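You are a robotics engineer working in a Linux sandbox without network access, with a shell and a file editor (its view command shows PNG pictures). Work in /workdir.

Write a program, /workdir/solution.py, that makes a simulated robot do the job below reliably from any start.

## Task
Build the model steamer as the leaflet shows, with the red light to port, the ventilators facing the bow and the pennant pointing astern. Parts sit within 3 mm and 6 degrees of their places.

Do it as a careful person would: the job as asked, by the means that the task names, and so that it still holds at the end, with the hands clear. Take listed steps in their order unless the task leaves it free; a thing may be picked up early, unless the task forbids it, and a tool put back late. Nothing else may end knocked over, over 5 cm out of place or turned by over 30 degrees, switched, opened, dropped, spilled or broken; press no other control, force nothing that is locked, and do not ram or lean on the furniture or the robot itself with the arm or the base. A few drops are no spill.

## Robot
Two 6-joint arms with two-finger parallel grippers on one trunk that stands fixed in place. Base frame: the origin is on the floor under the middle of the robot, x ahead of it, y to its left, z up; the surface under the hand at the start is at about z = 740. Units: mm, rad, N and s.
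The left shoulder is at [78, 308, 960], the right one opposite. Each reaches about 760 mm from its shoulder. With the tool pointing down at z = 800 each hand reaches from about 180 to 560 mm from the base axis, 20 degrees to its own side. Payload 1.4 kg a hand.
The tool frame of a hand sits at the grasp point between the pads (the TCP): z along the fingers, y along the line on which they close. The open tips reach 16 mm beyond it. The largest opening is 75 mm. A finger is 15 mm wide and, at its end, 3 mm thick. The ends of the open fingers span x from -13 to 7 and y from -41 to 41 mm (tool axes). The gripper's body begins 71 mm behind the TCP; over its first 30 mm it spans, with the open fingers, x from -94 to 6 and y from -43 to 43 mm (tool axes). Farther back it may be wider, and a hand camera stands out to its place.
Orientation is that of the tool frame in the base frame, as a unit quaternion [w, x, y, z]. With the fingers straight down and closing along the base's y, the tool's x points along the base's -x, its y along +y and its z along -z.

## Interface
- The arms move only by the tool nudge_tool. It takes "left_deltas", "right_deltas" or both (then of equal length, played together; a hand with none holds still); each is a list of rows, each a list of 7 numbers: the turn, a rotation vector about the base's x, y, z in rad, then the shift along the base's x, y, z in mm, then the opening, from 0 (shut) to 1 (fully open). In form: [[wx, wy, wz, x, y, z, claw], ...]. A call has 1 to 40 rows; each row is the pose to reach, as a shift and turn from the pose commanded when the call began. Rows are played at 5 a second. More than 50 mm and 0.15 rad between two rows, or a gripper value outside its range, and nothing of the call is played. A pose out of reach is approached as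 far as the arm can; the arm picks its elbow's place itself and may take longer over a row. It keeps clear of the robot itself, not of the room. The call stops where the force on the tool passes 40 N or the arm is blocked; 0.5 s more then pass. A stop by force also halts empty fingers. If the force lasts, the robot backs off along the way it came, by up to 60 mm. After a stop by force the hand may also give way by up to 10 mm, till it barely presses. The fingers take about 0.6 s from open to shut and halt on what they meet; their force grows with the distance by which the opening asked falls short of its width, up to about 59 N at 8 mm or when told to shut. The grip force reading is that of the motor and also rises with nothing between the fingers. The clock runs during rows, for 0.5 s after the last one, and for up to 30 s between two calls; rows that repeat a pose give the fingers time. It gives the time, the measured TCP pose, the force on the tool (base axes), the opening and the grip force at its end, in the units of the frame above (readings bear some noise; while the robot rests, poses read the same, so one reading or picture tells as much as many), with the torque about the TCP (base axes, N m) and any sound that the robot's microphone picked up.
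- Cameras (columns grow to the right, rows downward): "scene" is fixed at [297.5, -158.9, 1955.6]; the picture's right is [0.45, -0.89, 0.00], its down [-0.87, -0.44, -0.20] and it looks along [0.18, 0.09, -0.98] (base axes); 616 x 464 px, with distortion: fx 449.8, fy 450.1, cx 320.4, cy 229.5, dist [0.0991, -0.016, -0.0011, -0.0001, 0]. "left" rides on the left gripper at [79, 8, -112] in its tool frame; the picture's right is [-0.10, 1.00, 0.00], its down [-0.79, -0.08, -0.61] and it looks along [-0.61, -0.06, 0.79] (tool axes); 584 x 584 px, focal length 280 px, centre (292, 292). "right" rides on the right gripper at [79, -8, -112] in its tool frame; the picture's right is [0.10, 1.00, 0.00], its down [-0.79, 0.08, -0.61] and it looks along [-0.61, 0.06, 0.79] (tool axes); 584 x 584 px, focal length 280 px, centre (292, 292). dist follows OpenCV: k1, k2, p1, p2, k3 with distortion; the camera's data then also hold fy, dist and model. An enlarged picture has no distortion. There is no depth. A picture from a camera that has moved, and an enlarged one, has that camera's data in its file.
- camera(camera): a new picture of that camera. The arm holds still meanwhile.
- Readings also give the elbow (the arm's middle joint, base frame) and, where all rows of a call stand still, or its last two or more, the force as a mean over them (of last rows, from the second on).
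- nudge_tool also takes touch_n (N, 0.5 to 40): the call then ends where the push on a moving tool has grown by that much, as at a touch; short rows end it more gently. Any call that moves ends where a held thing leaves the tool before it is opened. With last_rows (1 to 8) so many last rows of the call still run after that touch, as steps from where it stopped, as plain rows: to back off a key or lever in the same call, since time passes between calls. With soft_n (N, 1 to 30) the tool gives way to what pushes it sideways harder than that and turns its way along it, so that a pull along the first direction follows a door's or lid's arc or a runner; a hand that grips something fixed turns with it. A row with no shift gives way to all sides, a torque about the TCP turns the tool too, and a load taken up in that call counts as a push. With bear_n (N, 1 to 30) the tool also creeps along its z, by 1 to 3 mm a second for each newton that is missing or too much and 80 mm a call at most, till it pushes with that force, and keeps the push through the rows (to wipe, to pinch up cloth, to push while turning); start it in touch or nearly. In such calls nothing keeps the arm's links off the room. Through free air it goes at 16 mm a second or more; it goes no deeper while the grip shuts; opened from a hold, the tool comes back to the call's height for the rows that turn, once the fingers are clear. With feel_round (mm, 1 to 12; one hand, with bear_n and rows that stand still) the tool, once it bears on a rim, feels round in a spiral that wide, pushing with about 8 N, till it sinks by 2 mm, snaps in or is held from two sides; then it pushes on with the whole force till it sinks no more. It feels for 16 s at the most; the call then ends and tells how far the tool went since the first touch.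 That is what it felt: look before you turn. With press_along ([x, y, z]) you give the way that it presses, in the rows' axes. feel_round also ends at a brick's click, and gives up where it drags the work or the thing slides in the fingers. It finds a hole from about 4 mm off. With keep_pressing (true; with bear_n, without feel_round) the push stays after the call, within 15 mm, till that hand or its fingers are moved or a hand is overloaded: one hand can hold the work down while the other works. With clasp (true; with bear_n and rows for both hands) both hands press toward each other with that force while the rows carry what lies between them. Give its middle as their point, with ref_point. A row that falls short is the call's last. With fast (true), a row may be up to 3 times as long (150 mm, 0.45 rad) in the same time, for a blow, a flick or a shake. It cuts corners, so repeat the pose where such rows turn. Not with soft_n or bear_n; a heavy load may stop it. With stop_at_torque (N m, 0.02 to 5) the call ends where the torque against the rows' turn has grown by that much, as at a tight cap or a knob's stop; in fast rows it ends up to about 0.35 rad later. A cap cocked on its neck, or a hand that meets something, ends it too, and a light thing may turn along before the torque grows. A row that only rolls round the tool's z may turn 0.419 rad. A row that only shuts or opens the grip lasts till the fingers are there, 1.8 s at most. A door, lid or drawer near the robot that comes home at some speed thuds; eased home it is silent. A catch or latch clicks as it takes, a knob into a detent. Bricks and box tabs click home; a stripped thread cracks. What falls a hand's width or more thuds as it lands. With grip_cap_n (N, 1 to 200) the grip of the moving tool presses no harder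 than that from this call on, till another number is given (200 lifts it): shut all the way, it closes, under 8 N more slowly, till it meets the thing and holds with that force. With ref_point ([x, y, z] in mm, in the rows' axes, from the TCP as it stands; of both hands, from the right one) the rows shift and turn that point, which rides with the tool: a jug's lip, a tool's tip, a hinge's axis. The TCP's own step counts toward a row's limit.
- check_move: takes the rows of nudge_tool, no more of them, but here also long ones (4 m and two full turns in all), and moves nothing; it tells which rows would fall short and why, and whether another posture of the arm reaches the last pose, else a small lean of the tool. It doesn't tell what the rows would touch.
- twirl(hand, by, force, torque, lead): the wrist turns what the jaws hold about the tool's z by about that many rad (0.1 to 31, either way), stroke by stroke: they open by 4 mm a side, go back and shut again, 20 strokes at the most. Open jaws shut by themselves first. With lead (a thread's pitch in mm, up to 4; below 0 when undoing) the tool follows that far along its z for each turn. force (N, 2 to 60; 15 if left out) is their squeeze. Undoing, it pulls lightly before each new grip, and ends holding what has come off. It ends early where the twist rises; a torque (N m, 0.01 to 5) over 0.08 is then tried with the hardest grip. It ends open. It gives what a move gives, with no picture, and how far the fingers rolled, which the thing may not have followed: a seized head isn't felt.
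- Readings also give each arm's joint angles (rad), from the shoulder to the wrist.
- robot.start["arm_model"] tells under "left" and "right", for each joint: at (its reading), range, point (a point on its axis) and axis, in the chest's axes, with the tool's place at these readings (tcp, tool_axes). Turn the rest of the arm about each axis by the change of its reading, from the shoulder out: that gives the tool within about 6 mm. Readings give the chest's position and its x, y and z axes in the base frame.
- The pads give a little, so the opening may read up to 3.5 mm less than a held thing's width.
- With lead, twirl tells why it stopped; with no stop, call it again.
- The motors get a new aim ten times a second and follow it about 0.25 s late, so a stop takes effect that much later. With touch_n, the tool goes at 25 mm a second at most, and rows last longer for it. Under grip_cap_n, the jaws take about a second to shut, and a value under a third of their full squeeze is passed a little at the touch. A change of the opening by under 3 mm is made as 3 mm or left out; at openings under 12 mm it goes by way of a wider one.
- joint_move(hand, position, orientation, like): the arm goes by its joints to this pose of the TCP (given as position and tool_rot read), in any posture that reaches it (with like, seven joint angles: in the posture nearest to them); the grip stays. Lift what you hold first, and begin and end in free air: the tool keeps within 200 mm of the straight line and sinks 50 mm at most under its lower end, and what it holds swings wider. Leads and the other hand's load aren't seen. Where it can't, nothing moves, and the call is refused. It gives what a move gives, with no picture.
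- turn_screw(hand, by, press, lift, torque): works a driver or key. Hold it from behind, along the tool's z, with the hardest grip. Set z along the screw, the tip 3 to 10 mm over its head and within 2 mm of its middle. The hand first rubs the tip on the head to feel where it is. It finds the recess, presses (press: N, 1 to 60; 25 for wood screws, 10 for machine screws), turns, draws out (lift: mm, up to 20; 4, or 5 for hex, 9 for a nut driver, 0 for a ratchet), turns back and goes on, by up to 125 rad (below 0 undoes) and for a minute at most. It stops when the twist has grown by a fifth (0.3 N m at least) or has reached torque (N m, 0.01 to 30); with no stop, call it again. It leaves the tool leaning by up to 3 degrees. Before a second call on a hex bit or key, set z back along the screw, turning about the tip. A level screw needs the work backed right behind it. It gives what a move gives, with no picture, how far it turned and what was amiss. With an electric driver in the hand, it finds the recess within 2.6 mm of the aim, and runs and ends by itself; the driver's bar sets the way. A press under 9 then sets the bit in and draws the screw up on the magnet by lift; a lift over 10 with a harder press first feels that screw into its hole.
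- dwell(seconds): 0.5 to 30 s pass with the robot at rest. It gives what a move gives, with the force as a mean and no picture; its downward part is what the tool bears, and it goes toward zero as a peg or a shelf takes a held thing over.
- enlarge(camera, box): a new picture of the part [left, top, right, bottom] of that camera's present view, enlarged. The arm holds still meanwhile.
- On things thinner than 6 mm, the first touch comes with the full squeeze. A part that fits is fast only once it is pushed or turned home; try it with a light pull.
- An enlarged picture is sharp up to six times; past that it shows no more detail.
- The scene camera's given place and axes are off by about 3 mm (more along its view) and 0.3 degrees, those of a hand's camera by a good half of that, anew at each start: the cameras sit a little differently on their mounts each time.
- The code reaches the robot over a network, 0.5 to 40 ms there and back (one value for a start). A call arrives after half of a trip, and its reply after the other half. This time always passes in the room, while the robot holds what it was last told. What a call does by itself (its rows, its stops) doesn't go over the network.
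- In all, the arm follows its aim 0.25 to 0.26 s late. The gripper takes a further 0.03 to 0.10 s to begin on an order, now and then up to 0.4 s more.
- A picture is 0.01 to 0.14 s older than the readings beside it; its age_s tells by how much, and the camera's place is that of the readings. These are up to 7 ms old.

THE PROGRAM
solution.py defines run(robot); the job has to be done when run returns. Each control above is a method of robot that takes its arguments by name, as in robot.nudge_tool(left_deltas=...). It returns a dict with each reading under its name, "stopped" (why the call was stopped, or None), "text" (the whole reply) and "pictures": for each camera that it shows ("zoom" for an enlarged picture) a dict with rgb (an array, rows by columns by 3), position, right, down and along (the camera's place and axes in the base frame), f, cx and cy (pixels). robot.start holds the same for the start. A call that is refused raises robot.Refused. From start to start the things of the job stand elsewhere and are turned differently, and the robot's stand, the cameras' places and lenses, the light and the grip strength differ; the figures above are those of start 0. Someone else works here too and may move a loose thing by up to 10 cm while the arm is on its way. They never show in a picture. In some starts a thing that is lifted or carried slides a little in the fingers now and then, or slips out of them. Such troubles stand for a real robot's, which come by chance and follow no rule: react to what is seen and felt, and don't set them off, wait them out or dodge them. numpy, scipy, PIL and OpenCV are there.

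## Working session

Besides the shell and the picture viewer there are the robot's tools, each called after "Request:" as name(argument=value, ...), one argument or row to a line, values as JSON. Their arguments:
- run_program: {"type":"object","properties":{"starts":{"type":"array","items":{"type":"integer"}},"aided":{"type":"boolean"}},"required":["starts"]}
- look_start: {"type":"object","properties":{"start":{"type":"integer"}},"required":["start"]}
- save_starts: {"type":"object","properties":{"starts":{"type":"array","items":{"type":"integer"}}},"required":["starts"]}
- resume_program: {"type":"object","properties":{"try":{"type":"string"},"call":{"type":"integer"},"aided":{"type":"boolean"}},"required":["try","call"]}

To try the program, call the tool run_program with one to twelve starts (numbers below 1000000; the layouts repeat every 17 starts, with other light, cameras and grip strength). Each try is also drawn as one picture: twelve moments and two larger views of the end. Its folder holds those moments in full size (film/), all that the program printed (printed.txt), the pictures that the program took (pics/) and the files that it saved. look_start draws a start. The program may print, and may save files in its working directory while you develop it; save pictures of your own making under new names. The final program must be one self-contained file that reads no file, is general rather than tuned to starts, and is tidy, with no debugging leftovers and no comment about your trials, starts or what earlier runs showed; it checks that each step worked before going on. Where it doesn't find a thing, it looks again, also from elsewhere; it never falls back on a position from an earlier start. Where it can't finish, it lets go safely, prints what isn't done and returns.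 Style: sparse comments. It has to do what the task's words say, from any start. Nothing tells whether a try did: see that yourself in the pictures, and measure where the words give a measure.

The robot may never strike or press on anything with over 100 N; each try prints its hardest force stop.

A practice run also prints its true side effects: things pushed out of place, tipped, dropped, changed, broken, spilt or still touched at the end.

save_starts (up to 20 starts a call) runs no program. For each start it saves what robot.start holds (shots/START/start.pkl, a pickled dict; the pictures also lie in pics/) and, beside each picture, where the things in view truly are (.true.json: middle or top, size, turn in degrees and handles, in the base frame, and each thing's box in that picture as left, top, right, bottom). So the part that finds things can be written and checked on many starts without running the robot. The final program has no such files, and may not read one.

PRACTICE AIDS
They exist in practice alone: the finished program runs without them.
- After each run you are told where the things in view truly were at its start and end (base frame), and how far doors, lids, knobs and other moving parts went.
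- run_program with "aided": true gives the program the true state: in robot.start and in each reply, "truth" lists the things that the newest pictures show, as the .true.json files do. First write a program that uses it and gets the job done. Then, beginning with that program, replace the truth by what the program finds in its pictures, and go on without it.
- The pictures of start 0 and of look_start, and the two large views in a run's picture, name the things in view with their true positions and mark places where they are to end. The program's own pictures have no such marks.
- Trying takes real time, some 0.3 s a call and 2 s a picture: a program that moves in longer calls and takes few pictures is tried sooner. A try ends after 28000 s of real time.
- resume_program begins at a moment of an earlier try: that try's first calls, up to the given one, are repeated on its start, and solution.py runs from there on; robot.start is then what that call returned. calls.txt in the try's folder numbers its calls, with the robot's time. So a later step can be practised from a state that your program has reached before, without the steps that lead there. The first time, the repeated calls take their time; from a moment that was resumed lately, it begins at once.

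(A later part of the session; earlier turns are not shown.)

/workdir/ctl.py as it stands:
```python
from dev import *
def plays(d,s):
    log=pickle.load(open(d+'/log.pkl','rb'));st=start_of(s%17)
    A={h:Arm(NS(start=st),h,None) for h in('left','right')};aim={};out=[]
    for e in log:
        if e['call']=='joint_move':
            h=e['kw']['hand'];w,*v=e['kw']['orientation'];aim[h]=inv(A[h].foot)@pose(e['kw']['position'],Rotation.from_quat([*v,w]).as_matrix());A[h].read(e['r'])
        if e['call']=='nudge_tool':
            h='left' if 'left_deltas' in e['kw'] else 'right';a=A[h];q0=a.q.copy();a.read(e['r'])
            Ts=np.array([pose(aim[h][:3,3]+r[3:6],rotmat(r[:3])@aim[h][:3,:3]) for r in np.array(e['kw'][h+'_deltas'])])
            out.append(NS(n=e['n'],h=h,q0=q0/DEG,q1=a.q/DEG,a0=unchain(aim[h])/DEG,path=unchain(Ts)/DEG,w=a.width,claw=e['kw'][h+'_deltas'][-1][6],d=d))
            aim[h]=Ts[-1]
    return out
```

```bash
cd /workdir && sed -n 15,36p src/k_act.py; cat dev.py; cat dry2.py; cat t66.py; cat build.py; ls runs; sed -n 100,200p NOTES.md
```

```text
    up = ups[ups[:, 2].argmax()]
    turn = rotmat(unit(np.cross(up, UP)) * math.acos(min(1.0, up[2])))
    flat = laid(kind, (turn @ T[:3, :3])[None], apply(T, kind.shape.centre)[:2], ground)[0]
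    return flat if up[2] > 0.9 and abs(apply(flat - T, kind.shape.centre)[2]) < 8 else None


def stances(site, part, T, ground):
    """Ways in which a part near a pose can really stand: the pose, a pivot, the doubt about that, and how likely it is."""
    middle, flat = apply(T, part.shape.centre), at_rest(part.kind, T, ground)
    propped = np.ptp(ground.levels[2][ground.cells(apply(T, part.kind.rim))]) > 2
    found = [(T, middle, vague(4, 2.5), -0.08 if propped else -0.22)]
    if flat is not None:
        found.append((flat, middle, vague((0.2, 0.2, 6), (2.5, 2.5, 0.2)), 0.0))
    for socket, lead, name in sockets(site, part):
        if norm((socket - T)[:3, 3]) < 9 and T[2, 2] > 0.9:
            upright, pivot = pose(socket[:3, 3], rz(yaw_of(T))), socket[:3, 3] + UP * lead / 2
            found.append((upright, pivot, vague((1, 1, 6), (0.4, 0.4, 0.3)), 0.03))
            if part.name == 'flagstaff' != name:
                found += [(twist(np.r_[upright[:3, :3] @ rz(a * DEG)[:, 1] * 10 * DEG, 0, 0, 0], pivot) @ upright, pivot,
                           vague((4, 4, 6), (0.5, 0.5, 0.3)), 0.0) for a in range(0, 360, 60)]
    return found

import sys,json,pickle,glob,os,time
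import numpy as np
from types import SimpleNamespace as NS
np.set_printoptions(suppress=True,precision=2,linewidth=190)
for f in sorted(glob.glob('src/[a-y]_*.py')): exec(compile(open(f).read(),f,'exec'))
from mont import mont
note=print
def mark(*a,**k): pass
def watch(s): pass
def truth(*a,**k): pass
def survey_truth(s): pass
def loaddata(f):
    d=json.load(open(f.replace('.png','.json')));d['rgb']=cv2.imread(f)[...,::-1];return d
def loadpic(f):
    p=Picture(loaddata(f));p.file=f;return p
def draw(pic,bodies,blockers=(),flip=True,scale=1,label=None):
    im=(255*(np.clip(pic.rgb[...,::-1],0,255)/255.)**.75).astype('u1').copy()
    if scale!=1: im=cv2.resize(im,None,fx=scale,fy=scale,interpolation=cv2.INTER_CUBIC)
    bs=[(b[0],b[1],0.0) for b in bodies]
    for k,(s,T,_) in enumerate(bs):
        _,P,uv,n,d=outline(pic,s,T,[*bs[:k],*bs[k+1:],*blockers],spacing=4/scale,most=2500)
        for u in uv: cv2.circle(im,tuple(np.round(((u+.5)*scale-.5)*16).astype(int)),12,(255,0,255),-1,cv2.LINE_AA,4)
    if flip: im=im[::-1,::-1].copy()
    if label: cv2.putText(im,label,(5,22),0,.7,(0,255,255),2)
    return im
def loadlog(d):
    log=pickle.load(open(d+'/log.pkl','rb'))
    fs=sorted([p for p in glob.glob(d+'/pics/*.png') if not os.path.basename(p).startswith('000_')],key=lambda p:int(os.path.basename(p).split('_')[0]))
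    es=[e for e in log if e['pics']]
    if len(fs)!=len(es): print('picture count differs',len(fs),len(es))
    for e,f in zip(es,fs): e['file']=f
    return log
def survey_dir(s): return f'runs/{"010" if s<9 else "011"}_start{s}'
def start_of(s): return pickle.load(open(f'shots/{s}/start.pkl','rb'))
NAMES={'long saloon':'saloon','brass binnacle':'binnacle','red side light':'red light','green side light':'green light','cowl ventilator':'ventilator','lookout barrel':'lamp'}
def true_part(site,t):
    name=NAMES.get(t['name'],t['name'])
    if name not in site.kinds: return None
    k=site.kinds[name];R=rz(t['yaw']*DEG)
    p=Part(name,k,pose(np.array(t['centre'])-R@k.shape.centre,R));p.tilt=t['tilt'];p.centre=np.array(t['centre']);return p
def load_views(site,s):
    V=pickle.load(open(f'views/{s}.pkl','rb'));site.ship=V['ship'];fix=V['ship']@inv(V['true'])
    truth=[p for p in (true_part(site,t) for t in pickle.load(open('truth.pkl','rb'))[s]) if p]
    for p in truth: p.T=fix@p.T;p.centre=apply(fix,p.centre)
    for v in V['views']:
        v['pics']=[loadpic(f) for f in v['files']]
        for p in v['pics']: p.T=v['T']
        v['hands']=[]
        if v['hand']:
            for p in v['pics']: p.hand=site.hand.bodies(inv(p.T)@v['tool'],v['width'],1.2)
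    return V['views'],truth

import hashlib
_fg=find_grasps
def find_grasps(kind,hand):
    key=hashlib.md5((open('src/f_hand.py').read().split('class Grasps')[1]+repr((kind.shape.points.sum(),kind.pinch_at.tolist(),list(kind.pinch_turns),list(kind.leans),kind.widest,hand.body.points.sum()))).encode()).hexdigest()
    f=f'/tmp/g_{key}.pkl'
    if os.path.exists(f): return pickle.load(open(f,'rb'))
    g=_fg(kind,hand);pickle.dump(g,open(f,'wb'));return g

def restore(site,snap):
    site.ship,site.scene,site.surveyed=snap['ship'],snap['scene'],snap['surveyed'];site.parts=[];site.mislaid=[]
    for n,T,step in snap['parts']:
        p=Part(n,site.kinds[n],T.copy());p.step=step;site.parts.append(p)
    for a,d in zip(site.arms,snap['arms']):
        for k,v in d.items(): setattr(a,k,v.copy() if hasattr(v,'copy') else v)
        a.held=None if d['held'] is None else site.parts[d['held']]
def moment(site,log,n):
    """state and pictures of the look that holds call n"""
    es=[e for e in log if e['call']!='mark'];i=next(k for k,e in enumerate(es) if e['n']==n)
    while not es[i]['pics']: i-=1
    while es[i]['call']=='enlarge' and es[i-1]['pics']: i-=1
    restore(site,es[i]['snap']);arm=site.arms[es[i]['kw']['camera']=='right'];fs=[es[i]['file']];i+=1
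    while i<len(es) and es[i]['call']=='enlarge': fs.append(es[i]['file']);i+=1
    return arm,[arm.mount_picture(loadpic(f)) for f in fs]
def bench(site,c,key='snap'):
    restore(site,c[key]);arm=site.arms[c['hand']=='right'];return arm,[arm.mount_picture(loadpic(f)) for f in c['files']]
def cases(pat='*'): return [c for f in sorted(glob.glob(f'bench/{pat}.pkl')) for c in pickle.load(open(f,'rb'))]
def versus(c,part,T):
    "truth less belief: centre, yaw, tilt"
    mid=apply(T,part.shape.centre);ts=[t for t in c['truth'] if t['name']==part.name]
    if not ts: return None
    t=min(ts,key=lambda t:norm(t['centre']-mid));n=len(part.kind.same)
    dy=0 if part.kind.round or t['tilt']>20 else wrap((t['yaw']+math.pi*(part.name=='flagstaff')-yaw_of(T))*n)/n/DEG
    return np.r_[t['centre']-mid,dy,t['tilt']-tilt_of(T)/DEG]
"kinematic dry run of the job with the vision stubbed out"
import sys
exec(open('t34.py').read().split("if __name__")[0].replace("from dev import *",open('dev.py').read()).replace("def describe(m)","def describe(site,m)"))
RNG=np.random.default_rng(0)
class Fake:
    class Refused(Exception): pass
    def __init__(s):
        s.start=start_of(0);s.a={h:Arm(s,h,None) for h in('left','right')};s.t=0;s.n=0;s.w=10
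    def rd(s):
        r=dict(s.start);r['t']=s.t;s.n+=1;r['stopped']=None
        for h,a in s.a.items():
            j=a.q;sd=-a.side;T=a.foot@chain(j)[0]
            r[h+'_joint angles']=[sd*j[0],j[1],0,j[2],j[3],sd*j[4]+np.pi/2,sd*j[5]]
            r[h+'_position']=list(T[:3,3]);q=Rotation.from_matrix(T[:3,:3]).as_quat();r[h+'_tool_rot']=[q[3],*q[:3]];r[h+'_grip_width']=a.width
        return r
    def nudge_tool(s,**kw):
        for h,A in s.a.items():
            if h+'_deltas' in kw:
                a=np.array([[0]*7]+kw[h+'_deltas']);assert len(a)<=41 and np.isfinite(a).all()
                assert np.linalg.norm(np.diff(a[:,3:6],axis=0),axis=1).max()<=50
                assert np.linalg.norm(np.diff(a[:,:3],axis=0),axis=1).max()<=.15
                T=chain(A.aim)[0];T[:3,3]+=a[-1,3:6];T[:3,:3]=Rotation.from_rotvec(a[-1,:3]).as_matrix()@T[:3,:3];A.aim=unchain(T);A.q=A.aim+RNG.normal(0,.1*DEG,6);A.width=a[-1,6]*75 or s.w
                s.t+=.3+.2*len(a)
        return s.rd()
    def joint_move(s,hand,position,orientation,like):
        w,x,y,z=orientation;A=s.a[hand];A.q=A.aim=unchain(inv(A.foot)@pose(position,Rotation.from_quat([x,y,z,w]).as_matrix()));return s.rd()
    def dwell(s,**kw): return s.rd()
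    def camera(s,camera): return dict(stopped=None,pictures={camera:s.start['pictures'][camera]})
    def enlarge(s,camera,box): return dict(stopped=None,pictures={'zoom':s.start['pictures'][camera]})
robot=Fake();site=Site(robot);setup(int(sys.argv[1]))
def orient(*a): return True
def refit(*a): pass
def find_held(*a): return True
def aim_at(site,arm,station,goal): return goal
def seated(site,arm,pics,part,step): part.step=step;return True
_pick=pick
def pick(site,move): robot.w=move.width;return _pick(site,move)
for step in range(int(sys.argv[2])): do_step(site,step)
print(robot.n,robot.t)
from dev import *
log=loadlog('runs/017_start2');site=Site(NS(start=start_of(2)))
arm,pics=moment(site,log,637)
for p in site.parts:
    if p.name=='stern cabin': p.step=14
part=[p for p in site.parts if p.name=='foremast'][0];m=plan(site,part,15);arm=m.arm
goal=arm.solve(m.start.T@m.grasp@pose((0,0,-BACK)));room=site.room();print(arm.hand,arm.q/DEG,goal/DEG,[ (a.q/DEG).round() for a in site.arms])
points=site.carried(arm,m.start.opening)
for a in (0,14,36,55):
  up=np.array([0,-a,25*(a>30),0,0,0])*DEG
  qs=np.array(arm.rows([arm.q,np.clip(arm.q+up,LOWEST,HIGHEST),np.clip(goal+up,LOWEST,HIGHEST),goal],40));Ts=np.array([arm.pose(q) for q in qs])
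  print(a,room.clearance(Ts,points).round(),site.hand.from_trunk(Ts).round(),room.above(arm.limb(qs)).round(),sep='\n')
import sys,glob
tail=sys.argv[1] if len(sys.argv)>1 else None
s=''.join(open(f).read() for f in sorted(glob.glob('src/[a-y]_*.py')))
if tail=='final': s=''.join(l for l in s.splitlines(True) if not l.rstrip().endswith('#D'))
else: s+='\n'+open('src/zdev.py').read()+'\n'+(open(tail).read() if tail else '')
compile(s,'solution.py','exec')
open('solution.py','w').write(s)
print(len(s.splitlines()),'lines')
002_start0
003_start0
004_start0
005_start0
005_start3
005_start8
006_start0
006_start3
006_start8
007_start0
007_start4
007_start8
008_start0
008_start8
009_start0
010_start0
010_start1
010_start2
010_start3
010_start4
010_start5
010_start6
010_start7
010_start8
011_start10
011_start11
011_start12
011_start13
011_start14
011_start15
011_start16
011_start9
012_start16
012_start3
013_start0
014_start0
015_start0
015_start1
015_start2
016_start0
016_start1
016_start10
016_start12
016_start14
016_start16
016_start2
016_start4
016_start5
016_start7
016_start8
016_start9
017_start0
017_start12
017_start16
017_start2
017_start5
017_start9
```

```bash
cd /workdir && cat nf.py; for s in 0 5; do echo == $s; python3 nf.py 017_start$s | cut -c1-170 | head -120; done; cat t50.py
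```

```text
"notes, without the lines of steps that went smoothly; nf.py RUNDIR [FROM TO]"
import sys,re
L=[l.rstrip() for l in open(f'runs/{sys.argv[1]}/notes.txt')]
a,b=(int(sys.argv[2]),int(sys.argv[3])) if len(sys.argv)>2 else (-1,99)
groups=[[]];cur=-1;ids=[-1]
for l in L:
    m=re.match(r'STEP (\d+)',l)
    if m and int(m[1])!=cur: cur=int(m[1]);groups.append([]);ids.append(cur)
    groups[-1].append(re.sub(r'\s+',' ',re.sub(r'np.float64\(([^)]*)\)',r'\1',l)).replace('[ ','[').replace('. ',' ').replace('.]',']').replace('truth-belief','T-B'))
for k,g in zip(ids,groups):
    if not a<=k<=b: continue
    t='\n'.join(g)
    if k>=0 and not re.search('TROUBLE|False|peck [2-9]|slid|NO PLAN|STOP|Error',t) and 'seated' in t:
        print(f"ok {k} {re.search(r'n (\d+)',t)[1]} picks {t.count(' pick ')} pecks {t.count('peck')}",*[l[:70] for l in g if 'T-B placed' in l]);continue
    last=[]
    for l in g:
        if l in last[-2:]: continue
        last.append(l);print(l[:130])
== 0
ship [579.48 -81.58 750 ] -90.0 0.71
fingers left 0.83 [-1.18 -1.75 1.38]
fingers right 0.82 [1.14 0.37 -1.72]
 orient 0.54 768 29 False
 orient 0.67 688 53 True
 orient 0.36 849 33 False
survey: missing ['red light', 'foremast', 'flagstaff', 'lamp']
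 T-B survey boat deck [7.1 -2.1 0.7] dyaw 1 tilt 0/2 at [280 -140 18]
 T-B survey hatch cover [-0.2 -5 1.5] dyaw 1 tilt 0/2 at [-23 -212 8]
 T-B survey lifeboat [0.8 -2.1 -2 ] dyaw -0 tilt 0/8 at [78 -172 11]
STEP 0 n 45 pick saloon r w59 t43>43 ln-12 e67/61 fr20/20 c8
 orient 0.24 559 8 False
 refit [(-0.84, 0.14, -6320), (0.7, 0.13, 10173), (0.5, 0.13, 8446), (0.63, 0.14, 14882)]
TROUBLE 48 the saloon is not where it was
look_around: missing ['red light', 'foremast', 'flagstaff', 'lamp']
STEP 0 n 61 pick saloon l w59 t49>49 ln12 e112/56 fr12/20 c12
 T-B lying saloon [-0.5 -2.8 -0.1] dyaw 0 tilt 0/0 at [-296 -143 14]
STEP 0 n 71 hold saloon l w58 t55>55 ln9 e55/55 fr9/9 c9
 STOP 72 nudge_tool stopped in row 5 (left hand): the held thing left the tool; the commanded pose is now the measured one
TROUBLE 72 the arm stopped short: stopped in row 5 (left hand): the held thing left the tool; the commanded pose is now the measur
STEP 0 n 73 hold saloon l w21 t55>55 ln9 e55/55 fr9/9 c9
TROUBLE 75 the part has left the fingers
 orient 0.44 935 64 False
 orient 0.28 976 20 False
 orient 0.18 866 8 False
look_around: missing ['saloon', 'foremast', 'lamp']
 orient 0.86 1055 48 True
 orient 0.74 793 27 True
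 orient 0.51 989 43 False
survey: missing ['red light', 'green light']
STEP 0 n 145 pick saloon r w59 t45>45 ln-18 e64/68 fr11/20 c13
 orient 0.18 448 2 False
 refit [(0.76, 0.23, 27023), (0.55, 0.12, 20644), (0.69, 0.11, 18668), (0.28, 0.19, 27141)]
TROUBLE 148 the saloon is not where it was
look_around: missing ['red light', 'green light']
STEP 0 n 161 pick saloon l w58 t55>55 ln12 e100/55 fr8/12 c14
STEP 0 n 170 hold saloon l w59 t55>55 ln13 e57/57 fr9/9 c7
 peck 0 n6 F1.5 s1.6 lead 39.5 land [-1.2 0.5] rot [-0.7 -1 -0.1] h 39 -> [-0.4 -1.3 34.4]
 in drop 0.0 h 29.7 seen [-1.7 -2.3 -0.4 -0.7 -3.2 32.4]
 T-B hover saloon [-0.6 0.3 -4.3] dyaw -0 tilt 8/5 at [-5 -5 132]
 peck 1 n6 F2.5 s0.8 lead 39.5 land [-4.1 -0.7] rot [-0.5 -1.9 0.2] h 38 -> [-3.1 -2.6 36.7]
 in drop 0.0 h 33.2 seen [-2.5 -3 0.2 0.1 -3.5 34 ]
 T-B hover saloon [-2.7 -0.2 -3.2] dyaw -0 tilt 8/7 at [-8 -2 138]
 peck 2 n6 F1.5 s0.8 lead 39.5 land [-0.5 0.1] rot [-1.8 -4 0.1] h 43 -> [0.8 -1.5 36.7]
 in drop 0.0 h 30.6 seen [-1.8 -0.8 0.2 0.3 -6 29.8]
 orient 0.26 249 3 False
STEP 0 n 219 hold saloon l w57 t54>53 ln3 e26/90 fr0/8 c19 ->[120 -225 0]t0
 slid [-2.71 0.16 1.97 2.99 2.3 1.54]
STEP 1 n 222 hold saloon l w57 t51>53 ln-0 e90/131 fr0/20 c2 ->[-360 -45 0]t0
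STEP 1 n 233 pick boat deck r w10 t36>36 ln0 e119/62 fr12/20 c3
 T-B lying boat deck [0.2 2.9 -0.1] dyaw 0 tilt 0/0 at [280 -140 18]
STEP 1 n 243 hold boat deck r w10 t36>36 ln0 e63/63 fr20/20 c1
 T-B hover boat deck [-0.2 -4 7.8] dyaw -0 tilt 1/1 at [-4 -7 148]
 peck 0 n6 F2.5 s0.0 lead 11.5 land [-3.1 -1.2] rot [-0.2 0.6 0.1] h 10 -> [-5.4 -2.2 3.9]
 T-B hover boat deck [-0.4 -4.4 8 ] dyaw -0 tilt 1/1 at [-5 -6 150]
 peck 1 n6 F1.5 s1.6 lead 11.5 land [-1.6 -0.4] rot [0.1 -0.5 0.2] h 12 -> [-0.7 -1.9 3.2]
 orient 0.62 389 55 True
 in drop 0.0 h -3.1 seen [-0.3 -0.4 -0.4 1.6 0.7 1.7]
 seated boat deck False sup 0.29 n 415 [-0.1 -0.9 0.1 0.4 0.2 2.8]
STEP 1 n 273 pick boat deck r w10 t42>42 ln0 e74/74 fr20/20 c3
 T-B lying boat deck [0.5 -1.7 2.5] dyaw 1 tilt 0/1 at [-5 0 129]
STEP 1 n 284 hold boat deck r w10 t43>43 ln0 e75/75 fr20/20 c1
 T-B hover boat deck [2.1 -1.5 3.1] dyaw 0 tilt 1/1 at [-2 -5 144]
 peck 0 n6 F1.5 s1.6 lead 11.5 land [-3.8 -1 ] rot [-0.4 0.7 -0.1] h 10 -> [-1.9 -1.3 8.4]
 in drop 0.0 h -0.7 seen [0.1 -0.6 -0.7 1.2 -0 1.1]
 seated boat deck False sup 0.26 n 414 [0.3 0.1 0.8 0.4 0.1 2.2]
STEP 1 n 305 pick boat deck r w10 t42>42 ln0 e74/74 fr20/20 c3
 T-B lying boat deck [0.2 -1.7 2.4] dyaw 0 tilt 0/1 at [-5 0 129]
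STEP 1 n 319 hold boat deck r w10 t42>42 ln0 e73/73 fr20/20 c1
 T-B hover boat deck [0.5 -1.1 3 ] dyaw 1 tilt 1/1 at [-4 -3 150]
 peck 0 n6 F2.5 s1.6 lead 11.5 land [-3.1 -1 ] rot [-0.4 0.5 0.1] h 17 -> [-2.4 -1.1 8.2]
 in drop 0.0 h -1.4 seen [0.2 -0.8 -0.6 1 -0.1 -0.2]
 seated boat deck False sup 0.26 n 411 [0.2 0.1 0.5 0.4 -0.1 2.3]
STEP 1 n 339 pick boat deck r w10 t42>42 ln0 e73/73 fr20/20 c3
 T-B lying boat deck [0.1 -1.5 2.5] dyaw 1 tilt 0/1 at [-5 0 129]
STEP 1 n 351 hold boat deck r w10 t43>43 ln0 e75/75 fr20/20 c1
 T-B hover boat deck [2.2 -1.1 2.1] dyaw 0 tilt 1/1 at [-2 -3 147]
 peck 0 n6 F1.5 s0.8 lead 11.5 land [-2.7 -0.9] rot [0.2 0.5 -0.3] h 14 -> [-2.9 -1.6 8.9]
 in drop 0.0 h -4.2 seen [0.1 0.3 -0.5 0.7 -0.8 -2.9]
 seated boat deck False sup 0.27 n 415 [-0 -0.6 0.2 0.3 -0.1 2.8]
STEP 1 n 372 pick boat deck r w10 t42>42 ln0 e73/73 fr20/20 c3
STEP 1 n 383 hold boat deck r w10 t43>43 ln-0 e75/75 fr20/20 c1
 peck 0 n6 F2.5 s1.6 lead 11.5 land [-2.4 -0.8] rot [-0.5 0.3 0.3] h 10 -> [-0.6 -0.4 -1.1]
 in drop 0.0 h -1.1 seen [-0.3 -0.1 -0.5 0.7 -0 -0.1]
 seated boat deck False sup 0.26 n 416 [0.5 0.2 0.6 0 0.1 2.5]
STEP 1 n 403 pick boat deck r w10 t42>42 ln0 e73/73 fr20/20 c3
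 T-B lying boat deck [0.3 -1.3 2.2] dyaw 1 tilt 0/1 at [-5 0 129]
ok 11 414 picks 2 pecks 1
ok 12 472 picks 1 pecks 1
ok 13 499 picks 1 pecks 1
ok 14 526 picks 1 pecks 1
STEP 15 n 553 pick foremast r w7 t35>36 ln0 e135/70 fr20/20 c2
 orient 0.75 847 87 True
STEP 15 n 564 hold foremast r w6 t35>35 ln-0 e67/67 fr20/20 c1
 T-B hover foremast [0.1 -2.2 2 ] dyaw 0 tilt 1/0 at [145 -3 167]
 peck 0 n6 F1.5 s0.0 lead 20 land [-2.2 -0.2] rot [-0.1 0.2 1.2] h 24 -> [-2.8 -0.3 17.8]
 T-B hover foremast [-0.2 -2.5 2.8] dyaw 0 tilt 2/0 at [145 -2 167]
 peck 1 n6 F1.5 s0.8 lead 20 land [-0.1 -0.5] rot [-0.2 -0.3 1.3] h 23 -> [-0 -0.8 7.7]
 in drop 0.0 h -3.4 seen [0.5 -2.9 -0.8 7.7 0.3 -2.6]
 T-B hover foremast [0.5 -6.1 3.4] dyaw 0 tilt 1/2 at [146 -8 168]
 peck 2 n6 F2.5 s0.0 lead 20 land [-0.6 0.4] rot [0.9 -1.9 -1.7] h 24 -> [-1 -0 17]
 in drop 0.0 h 16.5 seen [0.3 -1.3 0.2 5.5 2 15.5]
STEP 15 n 605 hold foremast r w6 t35>35 ln-0 e68/68 fr20/20 c1
 orient 0.7 1641 30 True
 slid [0.73 5.35 0.41 9.18 -0.92 -7.11]
STEP 15 n 608 hold foremast r w6 t40>40 ln-0 e75/75 fr20/20 c1
 slid [-1.14 -2.52 -1.32 -4.55 0.18 3.96]
STEP 15 n 611 hold foremast r w6 t38>38 ln-0 e74/74 fr20/20 c1
 T-B hover foremast [0.6 -2.1 2.4] dyaw 0 tilt 0/1 at [145 1 169]
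 peck 0 n4 F2.5 s1.6 lead 20 land [-0.1 0 ] rot [-0.1 1.3 0.1] h 25 -> [-7.5 -0.6 0.7]
 T-B hover foremast [0.5 0.9 3 ] dyaw 0 tilt 4/1 at [145 3 168]
 peck 1 n6 F2.5 s0.0 lead 20 land [-0.5 -0.1] rot [-0.1 1 0.5] h 24 -> [-1.8 -1 17.1]
 in drop 0.0 h 16.6 seen [0.8 -9.7 -1.2 20.7 1.8 20.3]
 T-B hover foremast [1.2 -7 1.7] dyaw 0 tilt 2/7 at [147 -14 166]
 peck 2 n6 F2.5 s0.8 lead 20 land [1.3 0.2] rot [0.9 -7 -2.1] h 24 -> [1.2 -0.4 18 ]
 T-B hover foremast [1 -4.4 3.4] dyaw 0 tilt 3/6 at [144 3 172]
 peck 3 n6 F2.5 s1.6 lead 20 land [-2 -0.4] rot [-1.3 5.4 1.3] h 28 -> [3.4 1.1 16.7]
 in drop 0.0 h 16.2 seen [0.7 -7.6 1.4 19.6 4 19.7]
 T-B hover foremast [1.3 -6.7 2.5] dyaw 0 tilt 1/5 at [147 -13 165]
 peck 4 n6 F2.5 s0.8 lead 20 land [0.4 -0.7] rot [-0.1 -5.5 1.9] h 22 -> [-0.2 -1.3 18.1]
== 5
ship [582.28 22.77 750 ] -90.0 0.57
fingers left 0.82 [-0.68 -1.41 -0.57]
fingers right 0.79 [1.61 -0.31 0.1 ]
survey: missing ['lamp']
STEP 0 n 44 pick saloon l w59 t27>27 ln-12 e127/64 fr12/20 c6
STEP 0 n 54 hold saloon l w59 t36>36 ln-10 e64/64 fr13/13 c3
 slid [3.85 -18.09 6.58 -15.55 -1.16 7.54]
STEP 0 n 57 hold saloon l w57 t37>37 ln-0 e55/88 fr0/20 c14 ->[-22 -138 75]t90
 slid [-0.03 -3.34 0.07 -2.32 0.03 0.3 ]
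STEP 0 n 60 hold saloon l w57 t33>33 ln-0 e86/86 fr20/20 c0 ->[-22 -138 75]t90
STEP 0 n 71 pick saloon l w58 t36>54 ln6 e103/59 fr20/13 c7
 travel lack 7.0
STEP 0 n 81 hold saloon l w58 t54>54 ln9 e65/65 fr12/12 c4
 peck 0 n6 F1.5 s0.8 lead 39.5 land [-0.9 0.9] rot [0.6 0.2 -0 ] h 40 -> [-0.3 -0.8 30.7]
 in drop 0.0 h 25.4 seen [-2.6 -0.7 -0.7 -1.6 -1.7 28.5]
 seated saloon True sup 0.82 n 217 [-0 0.3 -0 0.3 -1 -0.1]
STEP 1 n 102 pick boat deck r w26 t0>0 ln0 e104/69 fr20/20 c8 ->[484 -75 -10]t0
STEP 1 n 112 hold boat deck r w26 t0>0 ln-0 e69/69 fr20/20 c0 ->[484 -75 -10]t0
 slid [0.19 -2.92 0.05 -0.9 0.05 2.99]
STEP 1 n 116 hold boat deck r w26 t3>3 ln-0 e70/70 fr20/20 c0 ->[484 -75 -10]t0
STEP 1 n 124 pick boat deck r w10 t48>48 ln0 e96/65 fr20/20 c4
STEP 1 n 134 hold boat deck r w10 t49>49 ln0 e67/67 fr20/20 c2
 peck 0 n6 F2.5 s0.0 lead 11.5 land [-2.2 -1 ] rot [-0.6 -0.1 -0.5] h 17 -> [-0.9 -0.1 9.1]
 peck 1 n6 F1.5 s1.6 lead 11.5 land [-1.3 -0 ] rot [-1.2 -0.2 0.2] h 10 -> [-0.8 -0.4 1.7]
 in drop 0.0 h 1.7 seen [-1.3 0 -0.3 -0.3 -0.4 2 ]
 seated boat deck True sup 0.73 n 401 [0 0.1 -0.2 0.1 -0.3 0.2]
STEP 2 n 161 pick wheelhouse l w30 t49>48 ln0 e143/56 fr20/20 c7
STEP 2 n 173 hold wheelhouse l w30 t48>48 ln0 e55/55 fr19/19 c4
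 slid [-0.07 3.31 0.16 2.79 0.01 0.05]
STEP 2 n 176 hold wheelhouse l w30 t51>51 ln-0 e62/62 fr10/10 c3
 peck 0 n6 F2.5 s0.8 lead 10 land [-1 1] rot [-1.1 0.1 0.8] h 11 -> [-0.4 0.4 0.3]
 in drop 0.0 h 0.3 seen [-0.6 0.5 0.4 -0.6 -0.4 0.8]
 seated wheelhouse True sup 0.82 n 339 [0.1 -0 1 0.6 -0.2 0.2]
ok 3 196 picks 1 pecks 1
STEP 4 n 222 pick lifeboat l w20 t50>50 ln16 e115/54 fr9/8 c15
 travel lack 2.3
TROUBLE 237 the fingers did not get round the lifeboat
STEP 4 n 237 pick lifeboat l w62 t39>39 ln-16 e93/62 fr9/12 c12
 changed [0.12 -0.04 -5.4 ] [1.18 4.82 0.11]
STEP 4 n 241 pick lifeboat l w62 t39>39 ln-16 e89/62 fr9/12 c12
TROUBLE 249 the lifeboat is not between the fingers
STEP 4 n 249 pick lifeboat l w20 t30>30 ln-24 e67/64 fr16/4 c15
 T-B lying lifeboat [-1.4 0.7 0.3] dyaw -2 tilt 0/17 at [14 -223 11]
 changed [-16.68 -2.53 6.76] [-7.93 3.25 -2.52]
STEP 4 n 252 pick lifeboat l w20 t39>34 ln-16 e66/51 fr12/6 c13
 changed [16.74 3.31 -1.98] [1.5 -2.87 1.77]
STEP 4 n 255 pick lifeboat l w20 t28>29 ln-16 e56/48 fr18/6 c14
TROUBLE 266 the fingers did not get round the lifeboat
STEP 4 n 266 pick lifeboat l w20 t38>38 ln24 e139/61 fr17/6 c16
STEP 4 n 277 hold lifeboat l w20 t38>38 ln25 e63/63 fr7/7 c4
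 peck 0 n2 F2.5 s0.8 lead 7 land [-0.4 0.3] rot [0.5 -1 0.1] h 14 -> [0.4 0.5 0.5]
 in drop 2 h 0.5 seen [0 0 -0.1 0.6 -0.6 -0.2]
 seated lifeboat True sup 0.73 n 359 [-0 -0.2 0.1 0.3 -0.6 -0.5]
ok 5 292 picks 1 pecks 1
STEP 6 n 317 pick ventilator r w19 t61>60 ln0 e108/57 fr8/3 c16
 T-B lying ventilator [0.3 -2.1 0.8] dyaw -4 tilt 0/8 at [356 24 22]
 changed [-1.16 8.42 0.17] [5.85 1.05 0.26]
STEP 6 n 321 pick ventilator r w19 t58>66 ln0 e105/67 fr20/4 c13
 T-B lying ventilator [0.2 -2.7 1.1] dyaw -3 tilt 0/9 at [356 24 22]
STEP 6 n 331 hold ventilator r w18 t62>62 ln2 e61/61 fr4/4 c10
 slid [1.9 4.24 1.01 1.25 0.1 -2.1 ]
STEP 6 n 334 hold ventilator r w18 t70>70 ln2 e70/70 fr8/8 c9
 T-B hover ventilator [1.7 -2 -0.2] dyaw -10 tilt 14/4 at [20 37 159]
 peck 0 n1 F2.5 s1.6 lead 10 land [-0.4 0.3] rot [-0.3 -0.7 0.6] h 20 -> [0.9 1.1 10.7]
 T-B hover ventilator [2.6 -1 0.1] dyaw -11 tilt 13/4 at [22 38 152]
 peck 1 n6 F1.5 s0.0 lead 10 land [0.2 -0.7] rot [-0.7 -0.3 0.5] h 13 -> [0.7 -0.7 5.1]
 STOP 351 nudge_tool stopped in row 10 (right hand): the held thing left the tool; the commanded pose is now the measured one
TROUBLE 351 the arm stopped short: stopped in row 10 (right hand): the held thing left the tool; the commanded pose is now the mea
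STEP 6 n 352 pick ventilator r w15 t18>18 ln0 e64/93 fr18/20 c20 ->[480 -120 -10]t0
STEP 6 n 362 hold ventilator r w15 t17>17 ln-1 e91/91 fr20/20 c0 ->[480 -120 -10]t0
 slid [0.3 1.75 2.98 -0.9 0.22 2.5 ]
STEP 6 n 365 hold ventilator r w15 t18>18 ln-1 e94/94 fr20/20 c0 ->[480 -120 -10]t0
STEP 6 n 372 pick ventilator r w19 t60>60 ln0 e118/57 fr15/3 c15
STEP 6 n 383 hold ventilator r w18 t63>63 ln3 e60/60 fr8/8 c9
 orient 0.63 1555 33 True
 T-B hover ventilator [2.1 1.7 0.4] dyaw -0 tilt 4/4 at [21 45 162]
 peck 0 n6 F2.5 s1.6 lead 10 land [2.3 -1 ] rot [-2 2.6 1.3] h 22 -> [6.5 -5.1 0.6]
 T-B hover ventilator [2.9 1.6 0.8] dyaw 0 tilt 6/6 at [25 46 155]
 peck 1 n6 F2.5 s0.0 lead 10 land [4 -3.2] rot [0.2 2.9 2.2] h 15 -> [4.9 -5.4 0.7]
 T-B hover ventilator [3.7 1.9 0.5] dyaw -1 tilt 7/8 at [26 46 160]
 peck 2 n6 F1.5 s0.0 lead 10 land [3 -2.6] rot [2.7 2.9 3.1] h 20 -> [4.7 -5.6 1.2]
STEP 6 n 416 hold ventilator r w18 t69>69 ln4 e67/67 fr8/8 c7
 peck 0 n6 F2.5 s0.8 lead 10 land [3.1 -1.1] rot [1.3 -1.1 -0.3] h 23 -> [6.9 -5.1 0.3]
 T-B hover ventilator [2.2 2 0.1] dyaw -0 tilt 6/6 at [24 45 160]
 peck 1 n6 F1.5 s1.6 lead 10 land [3 -2.3] rot [4.8 -0.6 1.7] h 21 -> [6.2 -6.4 1.3]
 peck 2 n6 F2.5 s0.8 lead 10 land [6 -6.9] rot [4.1 -0.5 -0.1] h 13 -> [6 -8.1 1.4]
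 T-B hover ventilator [2.2 2 0.8] dyaw 1 tilt 3/4 at [26 46 158]
 peck 3 n6 F2.5 s0.8 lead 10 land [4.6 -5 ] rot [2.5 -2.2 -0.6] h 18 -> [11 -6 16.6]
 T-B hover ventilator [2.8 1.8 0.8] dyaw 0 tilt 6/7 at [25 45 159]
 peck 4 n6 F1.5 s1.6 lead 10 land [3.7 -2.2] rot [5.6 -2.3 0.8] h 19 -> [6.5 -5.6 1.2]
 peck 5 n6 F1.5 s1.6 lead 10 land [6 -6.9] rot [4.4 -1.9 -1.2] h 12 -> [6.1 -8.1 1.1]
 peck 6 n6 F1.5 s0.0 lead 10 land [3.8 -3.3] rot [3.3 -1.7 0.3] h 21 -> [5.6 -6.8 1.2]
 peck 7 n6 F2.5 s0.0 lead 10 land [3.9 -3.5] rot [6.1 -1.7 1.5] h 20 -> [6.1 -7.4 0.6]
 peck 8 n6 F1.5 s0.0 lead 10 land [5.3 -7 ] rot [4.3 -1.4 -0.3] h 11 -> [5.3 -8.5 0.8]
 T-B hover ventilator [2.8 2.1 0.4] dyaw 0 tilt 4/4 at [25 45 159]
 peck 9 n6 F1.5 s0.8 lead 10 land [3.5 -3.4] rot [2.8 -2.6 -0.2] h 19 -> [6.8 -7.4 0.4]
TROUBLE 510 the ventilator does not go home
NO PLAN ventilator
NO PLAN red light
NO PLAN green light
NO PLAN binnacle
NO PLAN capstan
NO PLAN hatch cover
NO PLAN stern cabin
NO PLAN foremast
NO PLAN mainmast
NO PLAN flagstaff
from dev import *
from ctl import plays
d=sys.argv[1];a,b=int(sys.argv[2]),int(sys.argv[3])
log=pickle.load(open(d+'/log.pkl','rb'))
st=start_of(int(d.split('start')[1])%17)
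def qof(r,hand):
    j,s=r[hand+'_joint angles'],-(1 if hand=='left' else -1)
    return np.array([s*j[0],j[1],j[3],j[4],s*(j[5]-math.pi/2),s*j[6]])
arms={h:Arm(NS(start=st),h,None) for h in('left','right')}
for e in log:
    if e['call']=='joint_move':
        A=arms[e['kw']['hand']];w,x,y,z=e['kw']['orientation'];A.aim=unchain(inv(A.foot)@pose(e['kw']['position'],Rotation.from_quat([x,y,z,w]).as_matrix()));A.read(e['r'])
    if e['call']=='nudge_tool':
        h='left' if 'left_deltas' in e['kw'] else 'right';A=arms[h];T=chain(A.aim)[0];q0=A.q.copy()
        qs=np.array([unchain(pose(T[:3,3]+r[3:6],rotmat(r[:3])@T[:3,:3])) for r in np.array(e['kw'][h+'_deltas'])])
        A.read(e['r']);A.aim=qs[-1]
        if a<=e['n']<=b:
            ext=qs[np.abs(qs-q0).argmax(0),np.arange(6)]-q0
            print(e['n'],len(qs),'want',(qs[-1]-q0)/DEG,'got',(A.q-q0)/DEG,'dp',(chain(A.q)[0]-chain(q0)[0])[:3,3].round(1),'F',np.round(e['r'][h+'_ft_force']),('q',(A.q/DEG).round()) if e['n']==a else '')
```

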